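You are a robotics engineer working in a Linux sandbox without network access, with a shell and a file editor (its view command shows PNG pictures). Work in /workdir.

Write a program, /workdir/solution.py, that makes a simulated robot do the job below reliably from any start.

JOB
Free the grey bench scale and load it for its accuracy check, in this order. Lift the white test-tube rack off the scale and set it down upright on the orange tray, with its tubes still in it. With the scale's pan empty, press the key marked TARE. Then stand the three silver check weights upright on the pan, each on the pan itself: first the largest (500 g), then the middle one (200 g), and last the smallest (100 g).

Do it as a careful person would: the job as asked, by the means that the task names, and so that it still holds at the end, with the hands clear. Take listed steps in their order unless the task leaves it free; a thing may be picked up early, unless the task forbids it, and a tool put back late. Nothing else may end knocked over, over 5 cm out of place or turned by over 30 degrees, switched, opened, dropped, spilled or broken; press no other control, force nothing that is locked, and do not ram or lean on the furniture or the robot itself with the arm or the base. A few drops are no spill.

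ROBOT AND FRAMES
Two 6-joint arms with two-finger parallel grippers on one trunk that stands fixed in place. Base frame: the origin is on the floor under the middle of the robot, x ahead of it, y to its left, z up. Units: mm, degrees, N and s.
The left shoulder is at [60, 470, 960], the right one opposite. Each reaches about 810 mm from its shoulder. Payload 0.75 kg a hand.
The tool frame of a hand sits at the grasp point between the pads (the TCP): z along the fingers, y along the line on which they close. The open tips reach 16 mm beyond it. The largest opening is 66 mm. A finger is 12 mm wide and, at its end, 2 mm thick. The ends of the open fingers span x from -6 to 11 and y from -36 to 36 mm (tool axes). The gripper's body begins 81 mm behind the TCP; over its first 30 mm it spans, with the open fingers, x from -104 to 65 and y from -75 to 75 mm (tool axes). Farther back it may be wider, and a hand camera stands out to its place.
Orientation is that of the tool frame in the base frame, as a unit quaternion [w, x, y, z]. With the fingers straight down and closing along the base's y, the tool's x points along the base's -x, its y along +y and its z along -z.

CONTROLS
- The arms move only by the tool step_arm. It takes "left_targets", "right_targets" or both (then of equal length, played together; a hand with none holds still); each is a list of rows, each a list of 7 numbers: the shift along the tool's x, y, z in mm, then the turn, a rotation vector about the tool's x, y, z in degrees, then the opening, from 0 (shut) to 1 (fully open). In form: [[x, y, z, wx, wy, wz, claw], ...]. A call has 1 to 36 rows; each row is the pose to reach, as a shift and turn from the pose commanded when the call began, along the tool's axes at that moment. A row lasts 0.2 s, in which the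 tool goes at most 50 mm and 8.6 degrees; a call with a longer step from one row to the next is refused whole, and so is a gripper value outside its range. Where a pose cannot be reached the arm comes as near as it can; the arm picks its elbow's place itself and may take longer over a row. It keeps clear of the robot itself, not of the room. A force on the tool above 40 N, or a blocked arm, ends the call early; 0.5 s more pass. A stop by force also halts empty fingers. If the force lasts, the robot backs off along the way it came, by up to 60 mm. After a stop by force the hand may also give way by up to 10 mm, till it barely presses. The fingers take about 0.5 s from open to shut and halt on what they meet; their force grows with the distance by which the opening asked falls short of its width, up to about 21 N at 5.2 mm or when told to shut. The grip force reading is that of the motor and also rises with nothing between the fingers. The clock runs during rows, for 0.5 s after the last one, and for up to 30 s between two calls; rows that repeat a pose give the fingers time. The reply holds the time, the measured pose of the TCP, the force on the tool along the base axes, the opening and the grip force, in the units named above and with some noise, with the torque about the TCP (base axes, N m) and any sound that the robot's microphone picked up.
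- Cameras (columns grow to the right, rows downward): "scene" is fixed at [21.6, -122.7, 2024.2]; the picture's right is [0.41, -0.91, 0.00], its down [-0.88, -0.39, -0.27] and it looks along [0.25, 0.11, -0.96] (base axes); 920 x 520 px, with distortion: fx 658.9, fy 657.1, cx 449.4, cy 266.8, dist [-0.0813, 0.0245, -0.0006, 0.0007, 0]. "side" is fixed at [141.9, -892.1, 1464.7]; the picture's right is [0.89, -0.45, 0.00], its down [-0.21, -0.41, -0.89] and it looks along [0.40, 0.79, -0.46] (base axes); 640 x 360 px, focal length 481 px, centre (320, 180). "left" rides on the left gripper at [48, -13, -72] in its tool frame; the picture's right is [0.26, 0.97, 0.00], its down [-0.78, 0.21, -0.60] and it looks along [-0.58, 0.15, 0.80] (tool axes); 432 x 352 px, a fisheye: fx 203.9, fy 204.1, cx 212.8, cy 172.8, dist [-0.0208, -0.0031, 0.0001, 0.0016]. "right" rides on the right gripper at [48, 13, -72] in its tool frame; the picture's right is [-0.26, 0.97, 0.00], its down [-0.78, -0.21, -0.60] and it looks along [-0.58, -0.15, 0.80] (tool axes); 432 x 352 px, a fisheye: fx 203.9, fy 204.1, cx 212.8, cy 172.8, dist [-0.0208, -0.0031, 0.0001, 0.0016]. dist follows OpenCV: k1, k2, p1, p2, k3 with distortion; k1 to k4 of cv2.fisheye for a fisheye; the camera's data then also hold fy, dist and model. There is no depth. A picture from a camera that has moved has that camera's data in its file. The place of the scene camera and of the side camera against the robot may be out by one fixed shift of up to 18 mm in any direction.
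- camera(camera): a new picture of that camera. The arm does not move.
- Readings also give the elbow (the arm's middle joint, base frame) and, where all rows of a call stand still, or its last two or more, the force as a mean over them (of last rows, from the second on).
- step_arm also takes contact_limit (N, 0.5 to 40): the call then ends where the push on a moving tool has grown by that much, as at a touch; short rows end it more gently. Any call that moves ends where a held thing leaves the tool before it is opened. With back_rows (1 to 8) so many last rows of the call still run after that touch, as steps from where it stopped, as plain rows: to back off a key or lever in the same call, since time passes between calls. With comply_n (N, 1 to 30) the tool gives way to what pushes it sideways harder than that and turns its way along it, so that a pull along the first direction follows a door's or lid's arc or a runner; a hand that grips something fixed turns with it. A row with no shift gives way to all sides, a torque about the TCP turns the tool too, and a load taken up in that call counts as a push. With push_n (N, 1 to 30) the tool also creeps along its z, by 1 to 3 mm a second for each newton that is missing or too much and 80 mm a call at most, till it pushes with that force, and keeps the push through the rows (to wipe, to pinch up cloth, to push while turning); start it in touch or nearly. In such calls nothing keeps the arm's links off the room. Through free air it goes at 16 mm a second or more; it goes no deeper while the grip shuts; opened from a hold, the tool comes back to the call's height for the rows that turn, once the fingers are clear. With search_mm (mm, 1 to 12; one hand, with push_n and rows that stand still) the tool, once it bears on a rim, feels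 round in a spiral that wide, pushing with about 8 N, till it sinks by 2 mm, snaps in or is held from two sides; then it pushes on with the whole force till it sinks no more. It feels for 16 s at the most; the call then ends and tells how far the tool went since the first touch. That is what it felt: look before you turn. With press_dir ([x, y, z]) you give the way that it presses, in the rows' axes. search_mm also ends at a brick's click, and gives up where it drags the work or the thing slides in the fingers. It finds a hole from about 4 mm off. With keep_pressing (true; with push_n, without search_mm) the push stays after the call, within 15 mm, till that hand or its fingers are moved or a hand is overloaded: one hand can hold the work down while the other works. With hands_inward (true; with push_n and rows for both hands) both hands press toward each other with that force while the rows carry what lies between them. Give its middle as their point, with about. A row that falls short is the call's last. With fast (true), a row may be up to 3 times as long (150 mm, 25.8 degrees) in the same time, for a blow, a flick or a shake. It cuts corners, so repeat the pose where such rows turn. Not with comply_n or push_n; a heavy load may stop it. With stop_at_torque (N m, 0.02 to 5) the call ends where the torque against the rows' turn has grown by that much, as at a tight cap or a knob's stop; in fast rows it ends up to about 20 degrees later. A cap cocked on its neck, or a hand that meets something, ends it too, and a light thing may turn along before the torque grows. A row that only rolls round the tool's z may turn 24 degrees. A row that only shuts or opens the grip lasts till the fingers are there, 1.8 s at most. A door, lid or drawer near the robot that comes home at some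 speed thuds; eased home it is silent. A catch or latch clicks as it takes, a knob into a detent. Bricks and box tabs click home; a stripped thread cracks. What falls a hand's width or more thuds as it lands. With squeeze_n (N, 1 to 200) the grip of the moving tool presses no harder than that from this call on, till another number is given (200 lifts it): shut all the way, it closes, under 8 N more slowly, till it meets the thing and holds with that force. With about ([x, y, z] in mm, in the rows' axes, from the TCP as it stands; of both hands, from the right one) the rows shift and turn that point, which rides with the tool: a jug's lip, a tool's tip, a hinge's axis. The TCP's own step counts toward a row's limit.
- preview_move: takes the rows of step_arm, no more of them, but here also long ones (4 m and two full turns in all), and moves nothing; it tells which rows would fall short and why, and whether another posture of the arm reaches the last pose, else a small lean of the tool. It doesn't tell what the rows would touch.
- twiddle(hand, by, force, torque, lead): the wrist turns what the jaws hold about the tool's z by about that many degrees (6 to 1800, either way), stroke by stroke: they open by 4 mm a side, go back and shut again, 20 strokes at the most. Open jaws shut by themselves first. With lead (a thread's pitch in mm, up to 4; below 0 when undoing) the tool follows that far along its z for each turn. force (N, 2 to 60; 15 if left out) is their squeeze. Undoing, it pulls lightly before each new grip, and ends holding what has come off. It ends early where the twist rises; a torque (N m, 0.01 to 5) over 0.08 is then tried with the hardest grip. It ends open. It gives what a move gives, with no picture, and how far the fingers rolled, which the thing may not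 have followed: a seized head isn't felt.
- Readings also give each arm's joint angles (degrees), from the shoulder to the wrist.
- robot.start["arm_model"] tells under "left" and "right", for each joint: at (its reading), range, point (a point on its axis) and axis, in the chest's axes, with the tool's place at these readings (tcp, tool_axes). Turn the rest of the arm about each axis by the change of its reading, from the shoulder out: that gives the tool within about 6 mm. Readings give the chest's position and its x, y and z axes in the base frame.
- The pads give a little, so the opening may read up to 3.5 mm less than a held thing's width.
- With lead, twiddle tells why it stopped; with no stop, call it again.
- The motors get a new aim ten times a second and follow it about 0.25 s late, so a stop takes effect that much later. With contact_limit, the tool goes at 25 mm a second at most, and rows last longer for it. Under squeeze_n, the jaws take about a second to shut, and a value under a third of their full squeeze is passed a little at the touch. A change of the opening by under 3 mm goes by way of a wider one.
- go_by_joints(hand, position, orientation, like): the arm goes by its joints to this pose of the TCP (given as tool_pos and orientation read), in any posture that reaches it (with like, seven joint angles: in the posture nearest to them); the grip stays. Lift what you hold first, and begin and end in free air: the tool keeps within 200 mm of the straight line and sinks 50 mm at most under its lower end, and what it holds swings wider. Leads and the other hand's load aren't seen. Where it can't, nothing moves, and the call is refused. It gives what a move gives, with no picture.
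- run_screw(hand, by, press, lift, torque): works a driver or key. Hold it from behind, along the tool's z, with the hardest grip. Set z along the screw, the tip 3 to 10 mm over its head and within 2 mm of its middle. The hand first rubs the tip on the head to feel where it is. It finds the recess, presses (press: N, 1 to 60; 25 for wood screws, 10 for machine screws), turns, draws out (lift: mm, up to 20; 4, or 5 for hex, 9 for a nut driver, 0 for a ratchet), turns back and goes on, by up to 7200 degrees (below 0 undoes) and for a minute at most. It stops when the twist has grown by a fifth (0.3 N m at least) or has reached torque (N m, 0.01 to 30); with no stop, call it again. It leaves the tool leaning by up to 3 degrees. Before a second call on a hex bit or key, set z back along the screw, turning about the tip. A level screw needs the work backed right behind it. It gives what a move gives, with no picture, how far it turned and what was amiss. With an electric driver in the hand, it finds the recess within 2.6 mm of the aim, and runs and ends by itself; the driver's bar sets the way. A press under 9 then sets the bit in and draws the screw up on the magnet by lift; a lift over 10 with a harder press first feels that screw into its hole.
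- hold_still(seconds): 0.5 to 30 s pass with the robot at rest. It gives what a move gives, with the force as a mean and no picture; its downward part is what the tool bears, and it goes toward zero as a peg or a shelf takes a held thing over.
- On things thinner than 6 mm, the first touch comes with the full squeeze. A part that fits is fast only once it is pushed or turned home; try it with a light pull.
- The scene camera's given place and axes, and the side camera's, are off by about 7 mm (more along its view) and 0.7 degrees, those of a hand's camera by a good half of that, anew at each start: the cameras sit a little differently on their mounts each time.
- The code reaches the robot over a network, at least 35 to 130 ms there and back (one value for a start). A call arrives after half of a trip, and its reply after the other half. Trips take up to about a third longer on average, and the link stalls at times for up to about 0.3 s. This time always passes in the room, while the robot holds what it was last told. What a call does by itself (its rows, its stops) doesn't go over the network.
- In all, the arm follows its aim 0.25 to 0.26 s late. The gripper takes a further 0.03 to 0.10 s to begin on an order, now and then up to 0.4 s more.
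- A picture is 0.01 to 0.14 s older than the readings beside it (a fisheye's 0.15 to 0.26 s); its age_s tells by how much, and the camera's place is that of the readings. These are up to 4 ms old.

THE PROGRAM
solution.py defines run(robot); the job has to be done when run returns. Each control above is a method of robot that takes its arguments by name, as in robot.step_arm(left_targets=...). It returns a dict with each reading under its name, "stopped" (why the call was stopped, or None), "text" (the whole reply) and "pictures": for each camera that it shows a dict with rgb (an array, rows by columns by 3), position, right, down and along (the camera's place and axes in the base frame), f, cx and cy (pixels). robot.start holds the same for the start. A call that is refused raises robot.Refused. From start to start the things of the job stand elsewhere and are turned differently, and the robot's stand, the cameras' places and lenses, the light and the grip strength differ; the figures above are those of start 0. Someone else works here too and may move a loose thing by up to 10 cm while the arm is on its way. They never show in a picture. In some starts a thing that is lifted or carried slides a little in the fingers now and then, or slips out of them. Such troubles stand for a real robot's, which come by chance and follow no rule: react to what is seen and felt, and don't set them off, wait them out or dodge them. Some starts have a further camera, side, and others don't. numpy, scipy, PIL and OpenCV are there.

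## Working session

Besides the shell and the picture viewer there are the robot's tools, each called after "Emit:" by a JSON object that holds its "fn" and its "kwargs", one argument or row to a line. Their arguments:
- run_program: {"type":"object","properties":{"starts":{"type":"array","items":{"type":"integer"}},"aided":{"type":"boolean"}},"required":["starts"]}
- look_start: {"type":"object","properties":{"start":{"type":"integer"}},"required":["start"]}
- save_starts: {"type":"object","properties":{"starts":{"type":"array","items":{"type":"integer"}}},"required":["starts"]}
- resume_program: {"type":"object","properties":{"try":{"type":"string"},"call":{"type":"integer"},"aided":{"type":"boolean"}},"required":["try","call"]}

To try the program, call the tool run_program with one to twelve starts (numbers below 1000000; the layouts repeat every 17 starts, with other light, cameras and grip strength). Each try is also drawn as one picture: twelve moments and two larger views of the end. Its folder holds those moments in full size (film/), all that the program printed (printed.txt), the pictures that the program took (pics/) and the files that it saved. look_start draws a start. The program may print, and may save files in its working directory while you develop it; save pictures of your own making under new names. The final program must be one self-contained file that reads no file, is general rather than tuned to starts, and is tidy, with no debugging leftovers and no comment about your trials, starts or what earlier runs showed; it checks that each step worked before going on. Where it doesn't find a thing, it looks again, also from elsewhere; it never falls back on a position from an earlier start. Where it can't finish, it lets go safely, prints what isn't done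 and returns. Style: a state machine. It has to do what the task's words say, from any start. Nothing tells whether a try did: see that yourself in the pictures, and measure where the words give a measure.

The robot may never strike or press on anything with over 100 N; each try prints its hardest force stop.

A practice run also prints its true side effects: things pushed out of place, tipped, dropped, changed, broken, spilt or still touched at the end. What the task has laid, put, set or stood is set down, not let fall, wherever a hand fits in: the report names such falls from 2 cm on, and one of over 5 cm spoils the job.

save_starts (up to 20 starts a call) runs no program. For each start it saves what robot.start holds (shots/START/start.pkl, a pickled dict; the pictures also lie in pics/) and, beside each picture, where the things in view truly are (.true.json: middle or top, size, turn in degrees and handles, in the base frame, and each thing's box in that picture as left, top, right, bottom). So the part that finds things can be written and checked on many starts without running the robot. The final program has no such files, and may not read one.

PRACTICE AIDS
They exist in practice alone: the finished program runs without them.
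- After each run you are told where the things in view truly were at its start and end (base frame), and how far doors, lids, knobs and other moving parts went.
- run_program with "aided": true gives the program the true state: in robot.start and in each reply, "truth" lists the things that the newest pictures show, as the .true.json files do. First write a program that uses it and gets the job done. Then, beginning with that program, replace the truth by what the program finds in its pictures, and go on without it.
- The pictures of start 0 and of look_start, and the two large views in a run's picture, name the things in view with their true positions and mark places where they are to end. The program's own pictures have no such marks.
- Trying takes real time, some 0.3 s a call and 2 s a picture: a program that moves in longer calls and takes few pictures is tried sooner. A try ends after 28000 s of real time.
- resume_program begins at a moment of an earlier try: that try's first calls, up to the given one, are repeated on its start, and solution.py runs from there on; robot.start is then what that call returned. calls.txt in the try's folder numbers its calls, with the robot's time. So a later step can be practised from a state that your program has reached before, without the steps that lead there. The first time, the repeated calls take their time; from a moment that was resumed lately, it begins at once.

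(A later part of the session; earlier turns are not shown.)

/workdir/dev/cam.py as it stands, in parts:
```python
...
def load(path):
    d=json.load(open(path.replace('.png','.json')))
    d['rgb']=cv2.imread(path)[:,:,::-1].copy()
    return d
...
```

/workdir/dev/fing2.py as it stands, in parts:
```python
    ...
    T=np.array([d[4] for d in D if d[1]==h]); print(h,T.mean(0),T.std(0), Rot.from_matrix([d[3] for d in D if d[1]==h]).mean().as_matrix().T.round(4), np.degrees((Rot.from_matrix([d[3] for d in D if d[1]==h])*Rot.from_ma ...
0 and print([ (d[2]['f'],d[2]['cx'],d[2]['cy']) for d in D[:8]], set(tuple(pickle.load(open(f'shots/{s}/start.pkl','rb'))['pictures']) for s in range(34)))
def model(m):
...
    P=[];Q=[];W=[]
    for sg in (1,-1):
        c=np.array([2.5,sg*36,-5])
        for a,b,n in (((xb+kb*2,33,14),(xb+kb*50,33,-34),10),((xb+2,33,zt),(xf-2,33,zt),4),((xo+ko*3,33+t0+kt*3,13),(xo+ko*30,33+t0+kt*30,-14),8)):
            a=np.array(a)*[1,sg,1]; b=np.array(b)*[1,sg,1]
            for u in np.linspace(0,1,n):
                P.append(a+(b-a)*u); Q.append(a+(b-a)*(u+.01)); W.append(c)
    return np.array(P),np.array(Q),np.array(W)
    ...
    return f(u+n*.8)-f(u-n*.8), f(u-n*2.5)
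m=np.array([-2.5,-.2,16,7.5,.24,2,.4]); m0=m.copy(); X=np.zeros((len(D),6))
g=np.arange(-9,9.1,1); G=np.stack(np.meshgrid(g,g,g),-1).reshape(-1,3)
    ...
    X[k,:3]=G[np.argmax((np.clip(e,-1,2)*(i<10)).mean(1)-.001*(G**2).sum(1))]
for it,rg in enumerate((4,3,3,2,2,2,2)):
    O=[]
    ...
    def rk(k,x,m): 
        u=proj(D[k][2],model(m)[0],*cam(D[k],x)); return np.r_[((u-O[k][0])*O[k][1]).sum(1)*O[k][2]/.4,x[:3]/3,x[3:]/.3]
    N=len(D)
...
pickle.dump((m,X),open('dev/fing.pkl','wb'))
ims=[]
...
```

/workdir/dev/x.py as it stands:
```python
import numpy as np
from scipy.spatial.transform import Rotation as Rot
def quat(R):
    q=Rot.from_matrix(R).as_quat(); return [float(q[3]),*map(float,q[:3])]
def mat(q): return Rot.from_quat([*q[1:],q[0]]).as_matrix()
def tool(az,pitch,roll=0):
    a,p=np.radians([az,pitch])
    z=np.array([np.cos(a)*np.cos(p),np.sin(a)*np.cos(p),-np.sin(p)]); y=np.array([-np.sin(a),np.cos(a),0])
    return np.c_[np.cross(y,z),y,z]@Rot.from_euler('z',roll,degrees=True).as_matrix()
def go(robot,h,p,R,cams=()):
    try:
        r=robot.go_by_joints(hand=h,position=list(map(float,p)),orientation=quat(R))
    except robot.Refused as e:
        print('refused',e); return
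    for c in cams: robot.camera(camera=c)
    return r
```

View /workdir/dev/a.png

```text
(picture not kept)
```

```bash
cd /workdir; python3 - <<'E'
s=open('dev/fing2.py').read()
s=s.replace("xb,kb,xf,xo,ko,t0,kt=m","xb,kb,zt,xo,ko,t0,kt=m; xf=7.5")
s=s.replace("((xb+1.5,33,16),(xf-1.5,33,16),5)","((xb+2,33,zt),(xf-2,33,zt),4)").replace("m=np.array([-2.5,-.2,7.5,7.5,.24,2,.4])","m=np.array([-2.5,-.2,16,7.5,.24,2,.4]); m0=m.copy()")
i=s.index("    N=len(D); nr="); j=s.index("pickle.dump")
s=s[:i]+'''    N=len(D)
    for gn in range(3):
        H=np.zeros((7+6*N,)*2); b=np.zeros(7+6*N); allr=[]
        for k in range(N):
            z=np.r_[m,X[k]]; f=lambda z:rk(k,z[7:],z[:7]); r0=f(z); J=np.stack([(f(z+1e-4*e)-r0)/1e-4 for e in np.eye(13)],1)
            w=1/np.sqrt(1+r0**2); w[-6:]=1; ix=np.r_[0:7,7+6*k:13+6*k]; H[np.ix_(ix,ix)]+=J.T@(J*w[:,None]); b[ix]+=J.T@(r0*w); allr.append(r0[:-6])
        H[range(7),range(7)]+=1e-2
        d_=-np.linalg.solve(H,b); m=m+d_[:7]; X=X+d_[7:].reshape(-1,6)
    print(m.round(3),X.mean(0).round(2),X.std(0).round(2),np.median(abs(np.array(allr)))*.4)
for h in ('left','right'): print(h,np.mean([d[4]+x[:3] for d,x in zip(D,X) if d[1]==h],0), np.abs(X).max(0))
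'''+s[j:]
s=s.replace("(4,3,2,2,2)","(4,3,3,2,2,2,2)").replace("print([ (d[2]","0 and print([ (d[2]")
open('dev/fing2.py','w').write(s)
E
python3 dev/fing2.py | tail -6
```

```text
[-0.759 -0.174 15.802 10.37   0.249 -4.063  0.277] [-0.    0.24  0.04 -0.1  -0.   -0.04] [2.92 2.82 3.83 1.06 0.24 0.27] 0.16673446723565735
[-0.75  -0.174 15.799 10.398  0.248 -4.138  0.28 ] [ 0.    0.24  0.03 -0.1  -0.   -0.04] [2.91 2.82 3.82 1.06 0.24 0.27] 0.17884511155894092
[-0.761 -0.174 15.801 10.391  0.248 -4.163  0.281] [ 0.    0.23  0.04 -0.1   0.   -0.05] [2.92 2.83 3.83 1.06 0.24 0.26] 0.17951152884566826
[-0.754 -0.174 15.799 10.394  0.248 -4.139  0.279] [ 0.    0.24  0.03 -0.1   0.   -0.05] [2.92 2.83 3.82 1.06 0.24 0.26] 0.18033166680373244
left [ 48.50334584 -10.71737641 -72.97607027] [8.23149925 5.92036834 9.32867431 1.81155807 0.64226206 0.78580524]
right [ 48.1503371   11.02158379 -72.58165578] [8.23149925 5.92036834 9.32867431 1.81155807 0.64226206 0.78580524]
```

```bash
cd /workdir; python3 - <<'E'
s=open('dev/fing2.py').read()
s=s.replace("xb,kb,zt,xo,ko,t0,kt=m; xf=7.5","xb,kb,zt,xo,ko,t0,kt,yi,ki=m; xf=7.5")
s=s.replace("((xb+kb*2,33,14),(xb+kb*50,33,-34),10)","((xb+kb*2,yi+ki*2,14),(xb+kb*50,yi+ki*50,-34),10)").replace("((xb+2,33,zt),(xf-2,33,zt),4)","((xb+2,yi,zt),(xf-2,yi,zt),4)")
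s=s.replace("m=np.array([-2.5,-.2,16,7.5,.24,2,.4])","m=np.array([-2.5,-.2,16,7.5,.24,2,.4,33,0.02])")
s=s.replace("7+6*N","9+6*N").replace("z[7:],z[:7]","z[9:],z[:9]").replace("np.eye(13)","np.eye(15)").replace("np.r_[0:7,7+6*k:13+6*k]","np.r_[0:9,9+6*k:15+6*k]").replace("range(7),range(7)","range(9),range(9)").replace("d_[:7]","d_[:9]").replace("d_[7:]","d_[9:]")
open('dev/fing2.py','w').write(s)
E
python3 dev/fing2.py | tail -4
```

```text
[-0.82  -0.347 15.584  8.606  0.209  1.679  0.409 32.961  0.091] [-0.    0.27  0.32 -0.09  0.   -0.04] [3.36 2.41 3.83 0.2  0.19 0.2 ] 0.11413781915348252
[-0.744 -0.347 15.478  8.665  0.208  1.513  0.411 32.921  0.091] [ 0.    0.27  0.32 -0.08  0.   -0.04] [3.35 2.42 3.84 0.21 0.18 0.2 ] 0.1142765936823653
left [ 48.51833901 -12.32855396 -72.69438241] [9.26555999 5.7631392  9.80602577 0.59119804 0.52061578 0.65733817]
right [ 48.13790805  12.70665356 -72.29838976] [9.26555999 5.7631392  9.80602577 0.59119804 0.52061578 0.65733817]
```

```bash
cd /workdir
cat > solution.py <<'E'
import sys; sys.path.insert(0,'/workdir/dev')
from x import *
import pickle
def run(robot):
    log=[]; rng=np.random.default_rng(int(abs(robot.start['right_tool_pos'][0])*10))
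    h='right'
    def step(T0,T1,n=2,g=1):
        rows=[]
        D=np.linalg.inv(T0)@T1; rv=np.degrees(Rot.from_matrix(D[:3,:3]).as_rotvec())
        for i in range(1,n+1): rows.append([*map(float,D[:3,3]*i/n),*map(float,rv*i/n),g])
        r=robot.step_arm(**{h+'_targets':rows}); return r
    th={t['name']:t for t in robot.start['truth']['things']} if isinstance(robot.start['truth'],dict) else {t['name']:t for t in robot.start['truth']}
    c=np.array(th['test-tube rack']['centre'])
    T=np.eye(4); T[:3,:3]=tool(0,85); T[:3,3]=c+[-30,-100,125]
    r=go(robot,h,T[:3,3],T[:3,:3]); log.append((h,T.copy(),r,None))
    for ax in (0,1,2):
        for d in [3]*6+[-3]*12+[3]*6:
            T1=T.copy(); T1[ax,3]+=d; r=step(T,T1,1); T=T1; log.append((h,T.copy(),r,None))
    log.append((h,T.copy(),robot.hold_still(seconds=2),None))
    for k in range(22):
        T1=np.eye(4); T1[:3,:3]=Rot.from_rotvec(np.radians(rng.uniform(-8,8,3))).as_matrix()@tool(rng.uniform(-20,20),80); T1[:3,3]=c+[-30,-100,130]+rng.uniform(-1,1,3)*[50,40,20]
        r=step(T,T1,8); T=T1; log.append((h,T.copy(),r,robot.camera(camera=h)['pictures'][h]))
    pickle.dump((robot.start,log),open('log.pkl','wb'))
E
```

```text
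(no output)
```

Emit:
{"fn": "run_program", "kwargs": {
  "starts": [2,5],
  "aided": true
}}

```text
start 2: the program ran to its end; ended at 109 s after 118 calls; force stops 0; side effects: none; picture: runs/005_start2/film.png
truly, at the start (base frame, mm): test-tube rack middle [460.0, -214.0, 997.0], turned 180.0 degrees; orange tray middle [484.0, 168.0, 859.0], turned 94.0 degrees; tare key middle [250.0, -283.0, 902.0], slid to -0.0 (shut 0.0, open 2.0); large check weight middle [398.0, -549.0, 884.0], turned -111.0 degrees; scale pan top [430.0, -214.0, 961.0], turned -90.0 degrees; middle check weight middle [455.0, -481.0, 875.0], turned 35.0 degrees; small check weight middle [294.0, 75.0, 870.0], turned 45.0 degrees; tube cap middle [408.0, -244.0, 1079.0], turned -133.0 degrees; tube cap middle [450.0, -323.0, 1079.0], turned -135.0 degrees; empty tube middle [408.0, -244.0, 1024.0], turned -133.0 degrees; tube cap middle [450.0, -204.0, 1079.0], turned 152.0 degrees; waste tube middle [450.0, -323.0, 1024.0], turned -135.0 degrees; tube cap middle [491.0, -264.0, 1079.0], turned 134.0 degrees; empty tube middle [450.0, -204.0, 1024.0], turned 152.0 degrees; balance tube middle [491.0, -264.0, 1024.0], turned 134.0 degrees; tube cap middle [512.0, -204.0, 1079.0], turned 130.0 degrees
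truly, at the end (base frame, mm): test-tube rack middle [459.0, -214.0, 997.0], turned 180.0 degrees; orange tray middle [484.0, 168.0, 859.0], turned 94.0 degrees; tare key middle [250.0, -283.0, 902.0], slid to -0.0 (shut 0.0, open 2.0); large check weight middle [398.0, -549.0, 884.0], turned -111.0 degrees; scale pan top [430.0, -214.0, 961.0], turned -90.0 degrees; middle check weight middle [455.0, -481.0, 875.0], turned 35.0 degrees; small check weight middle [294.0, 75.0, 870.0], turned 45.0 degrees; tube cap middle [445.0, -324.0, 1079.0], turned -142.0 degrees; tube cap middle [407.0, -244.0, 1079.0], turned -134.0 degrees; waste tube middle [448.0, -323.0, 1024.0], turned -142.0 degrees; tube cap middle [490.0, -264.0, 1079.0], turned 133.0 degrees; empty tube middle [407.0, -244.0, 1024.0], turned -134.0 degrees; tube cap middle [449.0, -204.0, 1079.0], turned 151.0 degrees; balance tube middle [490.0, -264.0, 1024.0], turned 133.0 degrees; empty tube middle [449.0, -204.0, 1024.0], turned 151.0 degrees; tube cap middle [511.0, -205.0, 1079.0], turned 130.0 degrees
truly, parts that move: tare key slides from 0 (shut) to 2 (open) mm: -0 at the start, -0 to -0 on the way, -0 at the end

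start 5: the program ran to its end; ended at 108 s after 118 calls; force stops 0; side effects: none; picture: runs/005_start5/film.png
truly, at the start (base frame, mm): test-tube rack middle [410.0, -233.0, 997.0], turned 180.0 degrees; orange tray middle [365.0, 227.0, 859.0], turned -148.0 degrees; tare key middle [200.0, -302.0, 902.0], slid to -0.0 (shut 0.0, open 2.0); large check weight middle [290.0, -524.0, 884.0], turned 30.0 degrees; scale pan top [380.0, -233.0, 961.0], turned -90.0 degrees; middle check weight middle [462.0, -574.0, 875.0], turned 119.0 degrees; small check weight middle [372.0, -16.0, 870.0], turned 40.0 degrees; tube cap middle [358.0, -263.0, 1079.0], turned -133.0 degrees; tube cap middle [400.0, -342.0, 1079.0], turned -135.0 degrees; empty tube middle [358.0, -263.0, 1024.0], turned -133.0 degrees; tube cap middle [400.0, -223.0, 1079.0], turned 152.0 degrees; waste tube middle [400.0, -342.0, 1024.0], turned -135.0 degrees; tube cap middle [441.0, -283.0, 1079.0], turned 134.0 degrees; empty tube middle [400.0, -223.0, 1024.0], turned 152.0 degrees; balance tube middle [441.0, -283.0, 1024.0], turned 134.0 degrees; tube cap middle [462.0, -223.0, 1079.0], turned 130.0 degrees
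truly, at the end (base frame, mm): test-tube rack middle [410.0, -233.0, 997.0], turned 180.0 degrees; orange tray middle [365.0, 227.0, 859.0], turned -148.0 degrees; tare key middle [200.0, -302.0, 902.0], slid to -0.0 (shut 0.0, open 2.0); large check weight middle [290.0, -524.0, 884.0], turned 30.0 degrees; scale pan top [380.0, -233.0, 961.0], turned -90.0 degrees; middle check weight middle [462.0, -574.0, 875.0], turned 119.0 degrees; small check weight middle [372.0, -16.0, 870.0], turned 40.0 degrees; tube cap middle [400.0, -342.0, 1079.0], turned -135.0 degrees; tube cap middle [358.0, -263.0, 1079.0], turned -133.0 degrees; tube cap middle [441.0, -283.0, 1079.0], turned 134.0 degrees; waste tube middle [400.0, -342.0, 1024.0], turned -135.0 degrees; empty tube middle [358.0, -263.0, 1024.0], turned -133.0 degrees; tube cap middle [400.0, -223.0, 1079.0], turned 152.0 degrees; balance tube middle [441.0, -283.0, 1024.0], turned 134.0 degrees; tube cap middle [462.0, -223.0, 1079.0], turned 130.0 degrees; empty tube middle [400.0, -223.0, 1024.0], turned 152.0 degrees
truly, parts that move: tare key slides from 0 (shut) to 2 (open) mm: -0 at the start, -0 to -0 on the way, -0 at the end; cell light button slides from 0 (shut) to 2 (open) mm: -0 at the start, -0 to -0 on the way, -0 at the end
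```

```bash
cd /workdir; cat > dev/an1.py <<'E'
import sys; sys.path.insert(0,'dev')
from x import *
import pickle
def ik(T,sy=-470):
    R=T[:3,:3]; w=T[:3,3]-200*R[:,2]-[60,sy,960]
    q0=np.arctan2(w[1],w[0]); r=np.hypot(w[0],w[1]); d=np.hypot(r,w[2]); L1=np.hypot(60,300); L2=300
    a=np.arctan2(r,w[2])-np.arccos((L1**2+d*d-L2**2)/(2*L1*d)); b=np.arctan2(r,w[2])+np.arccos((L2**2+d*d-L1**2)/(2*L2*d))
    q1=a-np.arctan2(60,300); q2=b-q1
    M=Rot.from_euler('ZY',[q0,b]).as_matrix().T@R
    e=Rot.from_matrix(M).as_euler('ZYZ')
    return np.degrees([q0,q1,q2,*e])
np.set_printoptions(precision=2,suppress=True,linewidth=200)
for s in (5,):
    st,log=pickle.load(open(f'runs/005_start{s}/log.pkl','rb'))
    for k,(h,T,r,p) in enumerate(log):
        q=np.array(r[h+'_joint angles'])[[0,1,3,4,5,6]]
        Tm=np.eye(4); Tm[:3,:3]=mat(r[h+'_orientation']); Tm[:3,3]=r[h+'_tool_pos']
        if k%2==0 and k<86: print(k,(T[:3,3]-log[0][1][:3,3]),(Tm[:3,3]-T[:3,3]),(q-ik(T)),(ik(Tm)-q) if k%20==0 else '',r[h+'_force'])
E
python3 dev/an1.py
```

```text
0 [0. 0. 0.] [-3.7  0.4 -4. ] [0.24 0.03 0.75 0.17 0.39 0.16] [ 0.   -0.01 -0.05 -0.05  0.05  0.11] [-11.2, -4.4, -7.9]
2 [6. 0. 0.] [-2.4  0.  -5.4] [ 0.06  0.06  0.96  0.14 -0.05  0.08]  [-13.9, -4.8, -9.1]
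4 [12.  0.  0.] [-1.2  0.6 -5.8] [ 0.07  0.29  0.8   0.11 -0.2   0.08]  [-13.3, -4.5, -10.9]
6 [18.  0.  0.] [-1.8  1.1 -5. ] [ 0.26  0.11  0.78  0.08 -0.18  0.18]  [-13.8, -5.4, -11.8]
8 [12.  0.  0.] [ 3.4  0.9 -6.6] [-0.13  1.19 -0.2   0.11 -0.   -0.22]  [9.5, 4.6, 7.4]
10 [6. 0. 0.] [  4.9   1.4 -10.4] [-0.24  1.96 -0.24  0.14  0.15 -0.12]  [16.3, 4.8, 8.4]
12 [0. 0. 0.] [  4.6   1.6 -10.8] [-0.16  1.93 -0.15  0.17  0.09 -0.04]  [15.1, 5.6, 9.0]
14 [-6.  0.  0.] [ 4.3  1.4 -9.8] [-0.19  1.88 -0.23  0.21  0.19 -0.08]  [14.3, 5.2, 9.5]
16 [-12.   0.   0.] [ 4.6  1.3 -9.6] [-0.24  1.82 -0.17  0.14  0.18 -0.12]  [13.4, 4.9, 9.1]
18 [-18.   0.   0.] [ 4.6  1.  -9. ] [-0.31  1.85 -0.29  0.18  0.15 -0.18]  [14.3, 5.3, 9.0]
20 [-12.   0.   0.] [-1.1  1.1 -8.5] [0.16 0.72 0.83 0.14 0.08 0.18] [ 0.04 -0.06  0.03 -0.05 -0.03  0.06] [-7.3, -2.6, -8.7]
22 [-6.  0.  0.] [-2.2  0.8 -4.5] [ 0.21  0.18  0.67  0.11 -0.01  0.22]  [-11.8, -5.0, -10.2]
24 [0. 0. 0.] [-2.1  0.8 -5.4] [ 0.24  0.13  0.85  0.07 -0.11  0.26]  [-12.4, -4.5, -10.5]
26 [0. 6. 0.] [-0.3 -1.5 -4.9] [-0.3   0.24  0.8   0.15 -0.21 -0.16]  [-10.9, -7.1, -10.9]
28 [ 0. 12.  0.] [-0.4 -1.2 -4.7] [-0.22  0.23  0.68  0.22 -0.12 -0.17]  [-12.4, -6.9, -11.4]
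30 [ 0. 18.  0.] [-0.3 -1.5 -5. ] [-0.23  0.21  0.79  0.19 -0.23 -0.16]  [-12.6, -7.0, -10.9]
32 [ 0. 12.  0.] [ 0.6  2.7 -4.8] [ 0.28  0.73  0.08  0.12 -0.12  0.33]  [-1.7, 0.3, -0.5]
34 [0. 6. 0.] [ 2.6  2.5 -6.3] [ 0.2   1.24 -0.2   0.05 -0.01  0.14]  [8.6, 6.0, 8.7]
36 [0. 0. 0.] [ 3.5  3.2 -8.9] [ 0.24  1.73 -0.25 -0.03  0.09  0.26]  [12.8, 7.5, 9.4]
38 [ 0. -6.  0.] [  4.3   3.1 -10. ] [ 0.19  2.   -0.28 -0.    0.18  0.19]  [12.7, 6.1, 6.0]
40 [  0. -12.   0.] [  3.6   2.8 -10.1] [ 0.25  1.85 -0.08 -0.08  0.16  0.24] [-0.05 -0.11  0.01  0.07 -0.   -0.01] [13.5, 7.9, 8.4]
42 [  0. -18.   0.] [  4.    2.7 -10.1] [ 0.23  1.88 -0.16 -0.06  0.14  0.21]  [14.0, 7.5, 9.8]
44 [  0. -12.   0.] [  2.6  -0.2 -10. ] [-0.25  1.45  0.32  0.02  0.06 -0.16]  [7.2, 0.3, 1.2]
46 [ 0. -6.  0.] [ 0.8 -0.8 -9.8] [-0.21  0.9   0.82  0.1  -0.02 -0.11]  [-6.2, -3.5, -9.4]
48 [0. 0. 0.] [-0.6 -0.8 -7.4] [-0.16  0.43  0.85  0.17 -0.11 -0.04]  [-9.7, -5.4, -9.9]
50 [0. 0. 6.] [-0.3 -0.6 -5.1] [-0.16  0.29  0.69  0.18 -0.22  0.  ]  [-12.1, -7.0, -10.9]
52 [ 0.  0. 12.] [-0.5 -0.5 -4.7] [-0.16  0.22  0.67  0.19 -0.23  0.05]  [-11.7, -6.2, -10.8]
54 [ 0.  0. 18.] [-0.9 -0.8 -5.1] [-0.16  0.12  0.89  0.19 -0.35  0.09]  [-11.9, -5.2, -12.1]
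56 [ 0.  0. 12.] [ 0.5 -0.3 -0.3] [-0.16  0.42 -0.33  0.19  0.37  0.05]  [2.8, 1.4, 8.1]
58 [0. 0. 6.] [ 1.3  0.3 -2.5] [-0.16  0.69 -0.31  0.18  0.28  0.  ]  [5.2, 2.4, 7.4]
60 [0. 0. 0.] [ 1.8  0.5 -4.2] [-0.16  0.93 -0.15  0.17  0.19 -0.04] [ 0.05 -0.18  0.08 -0.07 -0.08  0.08] [7.2, 1.8, 8.5]
62 [ 0.  0. -6.] [ 2.1  0.8 -5.9] [-0.06  1.14 -0.16  0.17  0.18 -0.09]  [8.5, 3.1, 8.8]
64 [  0.   0. -12.] [ 2.2  1.  -7.3] [-0.06  1.33 -0.13  0.17  0.16 -0.03]  [10.1, 4.9, 9.0]
66 [  0.   0. -18.] [ 2.7  1.1 -7.6] [-0.06  1.39 -0.17  0.16  0.24 -0.07]  [11.1, 5.3, 7.9]
68 [  0.   0. -12.] [  1.3   0.3 -11.9] [-0.06  1.23  0.87  0.17 -0.24 -0.03]  [-3.1, -2.9, -8.8]
70 [ 0.  0. -6.] [  0.9  -0.1 -11.6] [-0.06  1.04  1.04  0.17 -0.42  0.01]  [-5.0, -1.9, -9.4]
72 [0. 0. 0.] [ 0.8  0.3 -9.1] [-0.06  0.83  0.75  0.17 -0.21  0.06]  [-7.2, -3.6, -9.4]
74 [ 17.01 -39.8    5.83] [-0.51  0.7  -8.53] [ 0.12  0.6   0.92  0.01 -0.18  0.12]  [-6.8, -0.4, -8.2]
76 [39.14 22.87 23.48] [-3.04  0.83 -6.38] [0.19 0.28 0.82 0.09 0.23 0.28]  [-13.1, -5.4, -10.1]
78 [ 34.79 -11.56  12.96] [-3.19  0.86 -5.56] [ 0.23  0.12  0.82  0.09  0.32 -0.38]  [-12.7, -4.2, -9.7]
80 [26.29 11.95 13.88] [-1.09 -0.45 -5.58] [-0.17  0.04  1.    0.51 -0.4  -0.23] [-0.07 -0.05 -0.04 -0.01  0.08 -0.02] [-11.0, -8.8, -10.8]
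82 [-48.52 -32.04  -5.56] [ 4.32  1.14 -6.14] [-0.3   1.53 -0.31  0.17 -0.04 -0.45]  [10.9, 4.5, 6.2]
84 [ 2.31 29.87 20.84] [-0.11 -1.77 -5.74] [-0.4   0.12  0.95  0.29 -0.29 -0.05]  [-11.3, -8.6, -11.2]
```

```bash
cd /workdir
mkdir -p dev/parts; cat > dev/parts/a_base.py <<'E'
"""Free the bench scale, tare it and load it with its three check weights."""
import itertools

import cv2
import numpy as np
from scipy import ndimage
from scipy.optimize import least_squares
from scipy.spatial.transform import Rotation

# ---------------------------------------------------------------- geometry
# Poses are 4 x 4 matrices; lengths are in mm and angles in degrees.


def pose(rotation=None, position=(0, 0, 0)):
    t = np.eye(4)
    if rotation is not None:
        t[:3, :3] = rotation
    t[:3, 3] = position
    return t


def shift(x, y, z):
    return pose(None, (x, y, z))


def turn(x, y, z):
    """The turn given by a rotation vector."""
    return pose(Rotation.from_rotvec([x, y, z], degrees=True).as_matrix())


def level(x, y, z, yaw):
    return shift(x, y, z) @ turn(0, 0, yaw)


def inverse(t):
    return pose(t[:3, :3].T, -t[:3, :3].T @ t[:3, 3])


def apply(t, points):
    return np.asarray(points, float) @ t[:3, :3].T + t[:3, 3]


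def twist(t):
    """A pose as shift and rotation vector."""
    return np.r_[t[:3, 3], Rotation.from_matrix(t[:3, :3]).as_rotvec(degrees=True)]


def untwist(v):
    return shift(*v[:3]) @ turn(*v[3:])


def gap(a, b):
    """Distance and angle between two poses."""
    v = twist(inverse(a) @ b)
    return np.linalg.norm(v[:3]), np.linalg.norm(v[3:])


def yaw_of(t):
    return np.degrees(np.arctan2(t[1, 0], t[0, 0]))


def tilt_of(t):
    return np.degrees(np.arccos(np.clip(t[2, 2], -1, 1)))


def wrap(angle, period=360):
    return (angle + period / 2) % period - period / 2


def unit(v):
    return v / (np.linalg.norm(v, axis=-1, keepdims=True) + 1e-9)


def lattice(*axes):
    """All combinations of the given coordinates, as an array of points."""
    return np.stack(np.meshgrid(*axes, indexing="ij"), -1).astype(float)


# ---------------------------------------------------------------- pictures


class View:
    """A picture with its lens and the pose of its camera."""

    def __init__(self, picture, camera_pose=None):
        self.rgb = picture["rgb"].astype(np.float32)
        self.grey = self.rgb.mean(2)
        self.focal = np.array([picture["f"], picture.get("fy", picture["f"])])
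        self.centre = np.array([picture["cx"], picture["cy"]])
        self.dist = np.array(picture.get("dist", [0.0] * 5), float)
        self.fisheye = picture.get("model") == "fisheye"
        axes = np.array([picture["right"], picture["down"], picture["along"]]).T
        stated = pose(Rotation.from_matrix(axes).as_matrix(), picture["position"])
        self.pose = stated if camera_pose is None else camera_pose
        self.clear = np.ones(self.grey.shape, np.float32)
        if self.fisheye:
            rows, cols = np.indices(self.grey.shape)
            self.clear[np.hypot(cols - self.centre[0], rows - self.centre[1]) > self.focal[0]] = 0

    def lens(self, points):
        """Pixels of points given in the camera's own frame."""
        xy, z, k = points[..., :2], points[..., 2:], self.dist
        if self.fisheye:
            r = np.linalg.norm(xy, axis=-1, keepdims=True) + 1e-9
            a = np.minimum(np.arctan2(r, z), 1.5)
            s = a * a
            xy = xy / r * a * (1 + s * (k[0] + s * (k[1] + s * (k[2] + s * k[3]))))
        else:
            xy = np.clip(xy / np.maximum(z, 1e-3), -1.6, 1.6)
            s = (xy * xy).sum(-1, keepdims=True)
            cross = 2 * xy.prod(-1, keepdims=True)
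            xy = (xy * (1 + s * (k[0] + s * (k[1] + s * k[4])))
                  + cross * k[[2, 3]] + (s + 2 * xy * xy) * k[[3, 2]])
        return xy * self.focal + self.centre

    def pixels(self, points, frame=None):
        """Pixels of points given in the base frame, or in the frame of a thing."""
        to_camera = inverse(self.pose) if frame is None else inverse(self.pose) @ frame
        return self.lens(apply(to_camera, points))

    def sample(self, image, pixels):
        """Values of an image at pixels; zero outside it."""
        flat = pixels.reshape(-1, 2).astype(np.float32)
        padded = np.resize(flat, (len(flat) // 1024 + 1, 1024, 2))
        values = cv2.remap(image, padded, None, cv2.INTER_LINEAR)
        return values.reshape(-1, *image.shape[2:])[:len(flat)].reshape(pixels.shape[:-1] + image.shape[2:])

    def shows(self, pixels):
        return self.sample(self.clear, pixels) > 0.99


def fit_pose(residuals, start, sigma):
    """The pose near start with the least residuals; sigma holds the spread of its six parts."""
    sigma = np.array(sigma, float)

    def cost(v):
        return np.r_[residuals(start @ untwist(v * sigma)), v]

    return start @ untwist(least_squares(cost, np.zeros(6), loss="soft_l1", max_nfev=15).x * sigma)


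def normals(view, frame, points, tangents):
    """Unit normals, in the picture, of lines that pass through points."""
    along = unit(view.pixels(points + tangents, frame) - view.pixels(points, frame))
    return along[..., ::-1] * [1, -1]
E
cat > dev/parts/c_rack.py <<'E'


# ---------------------------------------------------------------- the rack
# Its frame lies in the middle of the top deck, with y along its length.

RACK_PITCH = np.array([20.8, 19.83])
RACK_CELLS = np.array([6, 12])
RACK_HALF = RACK_PITCH * RACK_CELLS / 2
RACK_HEIGHT = 70.0


def deck_bars(margin=0):
    """Middles and directions of the bar pieces between the crossings of the top deck."""
    middles, tangents = [], []
    for axis in (0, 1):
        lines = [np.arange(-n / 2 - margin, n / 2 + margin + 0.1) for n in RACK_CELLS]
        lines[axis] = lines[axis][:-1] + 0.5
        xy = lattice(*lines).reshape(-1, 2) * RACK_PITCH
        middles.append(np.c_[xy, np.zeros(len(xy))])
        tangents.append(np.tile(np.eye(3)[axis], (len(xy), 1)))
    return np.concatenate(middles), np.concatenate(tangents)


def find_bars(view, rack, middles, tangents, reach):
    """Looks across each bar piece for a bright line: gives its place, its contrast and if it is in view."""
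    across = np.cross(tangents, [0, 0, 1])
    offsets = np.arange(-reach - 4, reach + 4.1, 0.25)
    points = (middles[:, None, None] + across[:, None, None] * offsets[:, None, None]
              + tangents[:, None, None] * np.linspace(-6, 6, 7)[:, None])
    pixels = view.pixels(points, rack)
    profile = ndimage.gaussian_filter1d(view.sample(view.grey, pixels).mean(2), 2, axis=1)
    ridge = profile[:, 16:-16] - np.maximum(profile[:, 2:-30], profile[:, 30:-2])
    best = ridge.argmax(1)
    contrast = ridge.max(1) * (best > 0) * (best < ridge.shape[1] - 1)
    width = np.abs(((pixels[:, -1, 3] - pixels[:, 0, 3]) * normals(view, rack, middles, tangents)).sum(1))
    seen = view.shows(pixels[:, 12:-12:4]).all((1, 2)) & (width / np.ptp(offsets) > 0.3)
    return middles + across * offsets[16 + best, None], contrast, seen


def align_deck(view, rack, margin, reaches):
    """Refines a pose of the rack on the bars of its top deck."""
    middles, tangents = deck_bars(margin)
    for reach in reaches:
        found, contrast, seen = find_bars(view, rack, middles, tangents, reach)
        weight = np.clip(contrast / 20, 0, 1) * seen / 0.4
        pixels, normal = view.pixels(found, rack), normals(view, rack, found, tangents)
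        rack = fit_pose(lambda t: ((view.pixels(middles, t) - pixels) * normal).sum(1) * weight,
                        rack, [10, 10, 10, 3, 3, 3])
    return rack


def deck_ridges(view, rack, half):
    """Points of bright lines in the plane of the top deck: those along y, and those along x."""
    plane = lattice(np.arange(-half[0], half[0]), np.arange(-half[1], half[1]), [0])[:, :, 0]
    pixels = view.pixels(plane, rack)
    flat = view.sample(view.grey, pixels)
    seen = ndimage.minimum_filter(view.shows(pixels), 9, mode="constant")
    for axis in (0, 1):
        smooth = ndimage.gaussian_filter(flat, np.roll([0.7, 2.5], axis))
        ridge = (smooth - np.maximum(np.roll(smooth, 4, axis), np.roll(smooth, -4, axis))) * seen
        crest = (ridge == ndimage.maximum_filter1d(ridge, 7, axis)) & (ridge > 5)
        crest &= np.indices(crest.shape)[1 - axis] % 4 == 0
        yield plane[crest], np.minimum(ridge[crest], 30)


def lock_on_grid(view, rack, lean, rise):
    """Poses near a guess in which the bright lines repeat best with the pitch of the deck."""
    eye = apply(inverse(rack), view.pose[:3, 3])
    leans = np.linspace(-lean, lean, 2 * int(lean / 1.5) + 1)
    turns = Rotation.from_rotvec(lattice(leans, leans, leans).reshape(-1, 3), degrees=True).as_matrix()
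    heights = eye[2] + np.arange(-rise, rise + 1, 3.0)
    waves = []
    for axis, (points, weight) in enumerate(deck_ridges(view, rack, RACK_HALF + 25)):
        rays = np.einsum("tij,pj->tip", turns, points - eye)
        slope = (-2 * np.pi / RACK_PITCH[axis] * rays[:, axis] / rays[:, 2]).astype(np.float32)
        waves.append(np.stack([np.cos(slope * np.float32(h)) @ weight + 1j * (np.sin(slope * np.float32(h)) @ weight)
                               for h in heights], 1))
    power = (np.abs(waves[0]) * np.abs(waves[1])).reshape(*[len(leans)] * 3, -1)
    peaks = np.flatnonzero(power == ndimage.maximum_filter(power, 3))
    for peak in peaks[np.argsort(-power.flat[peaks])[:3]]:
        t, h = divmod(peak, len(heights))
        xy = np.array([-np.angle(wave[t, h]) for wave in waves]) / (2 * np.pi) * RACK_PITCH
        xy += np.round((eye[:2] - xy) / RACK_PITCH) * RACK_PITCH
        yield rack @ shift(*eye) @ pose(turns[t].T) @ shift(*-xy, -heights[h])


def count_cells(view, rack):
    """Moves a pose by whole cells till its outline is the deck's; gives it, its score and its lead."""
    middles, tangents = deck_bars(3)
    _, contrast, seen = find_bars(view, rack, middles, tangents, 1.5)
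    evidence = (np.clip(contrast / 16, 0, 1) - 0.4) * seen
    steps = lattice(np.arange(-3, 4), np.arange(-3, 4)).reshape(-1, 2) * RACK_PITCH
    inside = (np.abs(middles[None, :, :2] - steps[:, None]) < RACK_HALF + 1).all(2)
    scores = inside @ evidence
    second, best = np.argsort(scores)[-2:]
    return rack @ shift(*steps[best], 0), scores[best], scores[best] - scores[second]


def locate_rack(view, guess, lean, rise):
    """The pose of the rack in a hand's picture, or None."""
    found = [count_cells(view, align_deck(view, rack, 0, [4, 2.5])) for rack in lock_on_grid(view, guess, lean, rise)]
    rack, score, lead = max(found, key=lambda f: f[1])
    return align_deck(view, rack, 0, [3, 2]), score, lead
E
cat > dev/mk.sh <<'E'
cat /workdir/dev/parts/*.py > /workdir/dev/main.py
E
sh dev/mk.sh; cat > dev/t_rack.py <<'E'
import sys; sys.path.insert(0,'dev')
from main import *
import pickle,time
np.set_printoptions(precision=1,suppress=True,linewidth=200)
def draw(view,rack,k=1.4):
    im=cv2.resize(view.rgb[:,:,::-1].astype(np.uint8),None,fx=k,fy=k,interpolation=cv2.INTER_CUBIC)
    P=lattice(np.arange(-3,4)*RACK_PITCH[0],np.arange(-6,7)*RACK_PITCH[1],[0]).reshape(-1,3)
    for q in view.pixels(P,rack): cv2.circle(im,tuple(((q+.5)*k*8-4).astype(int)),10,(0,0,255),-1,16,3)
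    return im
if __name__=='__main__':
  ims=[]; out=[]
  for s,c in ((5,(410,-233,1032)),(2,(460,-214,1032))):
    st,log=pickle.load(open(f'runs/005_start{s}/log.pkl','rb'))
    for h,T,r,p in log:
        if p is None: continue
        v=View(p); t=time.time(); G=shift(*c); R,score,lead=locate_rack(v,G,7.5,21)
        E=inverse(v.pose)@G@inverse(R)@v.pose
        print(s,twist(E),'%.1f %.1f %.1fs'%(score,lead,time.time()-t),v.pose[2,3]-1032); ims.append(draw(v,R)); out.append((s,r,T,v.pose,v.pose@E))
  pickle.dump(out,open('dev/err.pkl','wb'))
  ims=ims[::8]; cv2.imwrite('dev/a.png',np.vstack([np.hstack(ims[i:i+3]) for i in (0,3)]))
E
python3 dev/t_rack.py
```

```text
5 [ 4.4 46.8 41.2 -0.9 -0.7 -1.1] 12.3 2.8 0.5s 156.79999999999995
5 [ 3.6  1.1  2.4 -1.   0.1 -1.4] 56.5 7.9 0.5s 155.70000000000005
5 [ 5.9  0.2  1.2 -0.5 -0.1 -1.1] 57.2 5.3 0.4s 171.29999999999995
5 [ 8.9 51.1 43.3 -0.3  0.1 -0.9] 21.3 2.7 0.4s 159.0999999999999
5 [ 5.6  0.3  1.5 -0.5 -0.1 -1.2] 43.1 3.3 0.5s 161.5999999999999
5 [ 4.6  3.5  2.6 -0.7  0.1 -1.6] 30.5 3.0 0.4s 132.4000000000001
5 [ 4.  -0.3  1.6 -1.2  0.6 -1. ] 38.7 5.2 0.5s 156.29999999999995
5 [ 6.5  0.5  1.4 -0.9  0.1 -1.1] 24.5 0.3 0.4s 137.4000000000001
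5 [ 6.5  1.1  4.5 -0.9  0.6 -1. ] 29.9 2.7 0.3s 136.9000000000001
5 [ 3.9  0.5  0.7 -0.8  0.  -0.7] 47.4 4.8 0.4s 136.5999999999999
5 [ 4.9 -0.3  1.4 -1.2  0.1 -1. ] 63.2 6.8 0.5s 166.9000000000001
5 [ 5.5  1.1  1.9 -1.  -0.  -1.3] 31.1 4.7 0.4s 149.5999999999999
5 [ 7.  15.1 15.  -0.3 -0.2 -1. ] 48.9 1.3 0.4s 166.5999999999999
5 [ 5.1  2.   2.8 -0.9  0.3 -1.3] 53.6 6.3 0.4s 137.79999999999995
5 [ 6.3 -0.8  0.1 -0.9 -0.2 -1. ] 42.7 4.9 0.3s 160.9000000000001
5 [ 5.2  2.   4.2 -1.1 -0.1 -1.1] 25.1 4.5 0.5s 167.20000000000005
5 [ 4.5 -0.6  1.3 -1.  -0.4 -1.3] 42.7 6.0 0.4s 167.20000000000005
5 [ 6.   1.3  0.8 -0.   0.3 -1.3] 29.9 2.8 0.3s 170.9000000000001
5 [10.6 14.3 14.2 -1.9 -0.4 -0.7] 32.4 0.8 0.3s 134.70000000000005
5 [25.5 29.7 27.1 -1.  -0.3 -1.4] 19.7 1.0 0.3s 149.9000000000001
5 [ 4.4 -1.4  0.7 -0.7 -0.1 -1.3] 46.5 4.8 0.4s 175.9000000000001
5 [ 6.6  1.4  1.9 -0.7 -0.9 -0.6] 12.3 1.2 0.6s 162.0
2 [-10.4   1.  -10.1   2.8   3.5   1.7] 63.8 4.8 0.4s 160.79999999999995
2 [-3.8 11.3  8.4  1.9  3.1  3.9] 42.0 3.3 0.5s 124.59999999999991
2 [-10.   -3.4  -8.6   2.4   3.6   2.1] 46.3 7.0 0.5s 168.70000000000005
2 [-10.2   0.   -7.1   3.5   3.    1.7] 34.5 4.0 0.3s 133.70000000000005
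2 [-9.9 -2.8 -8.4  1.1  3.8  2.6] 56.6 6.6 0.4s 158.4000000000001
2 [ -8.4  -2.2 -10.5   1.2   3.2   3.1] 76.7 9.8 0.4s 153.70000000000005
2 [-9.7 -0.4 -9.8  2.7  3.7  2. ] 59.8 9.3 0.4s 162.20000000000005
2 [-11.7  -1.6  -8.3   3.2   3.5   1.1] 66.6 6.5 0.5s 166.5999999999999
2 [ -8.8  -2.9 -11.5   0.7   3.5   3.1] 69.0 6.9 0.5s 156.70000000000005
2 [-10.2   0.5  -9.    2.7   3.6   1.1] 45.7 3.8 0.4s 174.5
2 [ -7.7  -1.5 -10.6   0.6   2.8   3.7] 68.5 9.4 0.4s 141.0999999999999
2 [-12.2  -1.5  -8.5   1.8   4.4   2. ] 60.2 7.0 0.4s 137.70000000000005
2 [-6.5 -0.9 -6.9  0.3  3.8  3.3] 37.8 3.8 0.4s 142.4000000000001
2 [-5.8 11.3  7.   0.7  3.7  3.3] 45.7 0.4 0.4s 132.0
2 [-2.4 12.1  6.5  2.1  3.   2.8] 54.0 5.5 0.4s 138.70000000000005
2 [-10.   -3.2  -8.8   1.1   4.3   2.3] 38.1 5.1 0.3s 163.20000000000005
2 [-10.5  -1.4  -9.2   1.8   4.3   1.9] 57.7 6.4 0.4s 171.9000000000001
2 [-10.1  -1.6  -7.9   2.5   4.2   1.4] 50.8 4.1 0.3s 168.79999999999995
2 [-10.8  -2.9  -8.7   0.6   4.4   2.4] 55.1 5.9 0.3s 164.5999999999999
2 [-12.2  -0.3  -5.9   1.9   4.8   1.1] 54.3 3.4 0.4s 148.9000000000001
2 [-10.    0.6  -7.3   2.8   3.6   1.9] 55.9 5.7 0.3s 144.0
2 [-7.9 -0.9 -6.8  2.9  3.6  2.1] 27.7 2.7 0.4s 148.5
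```

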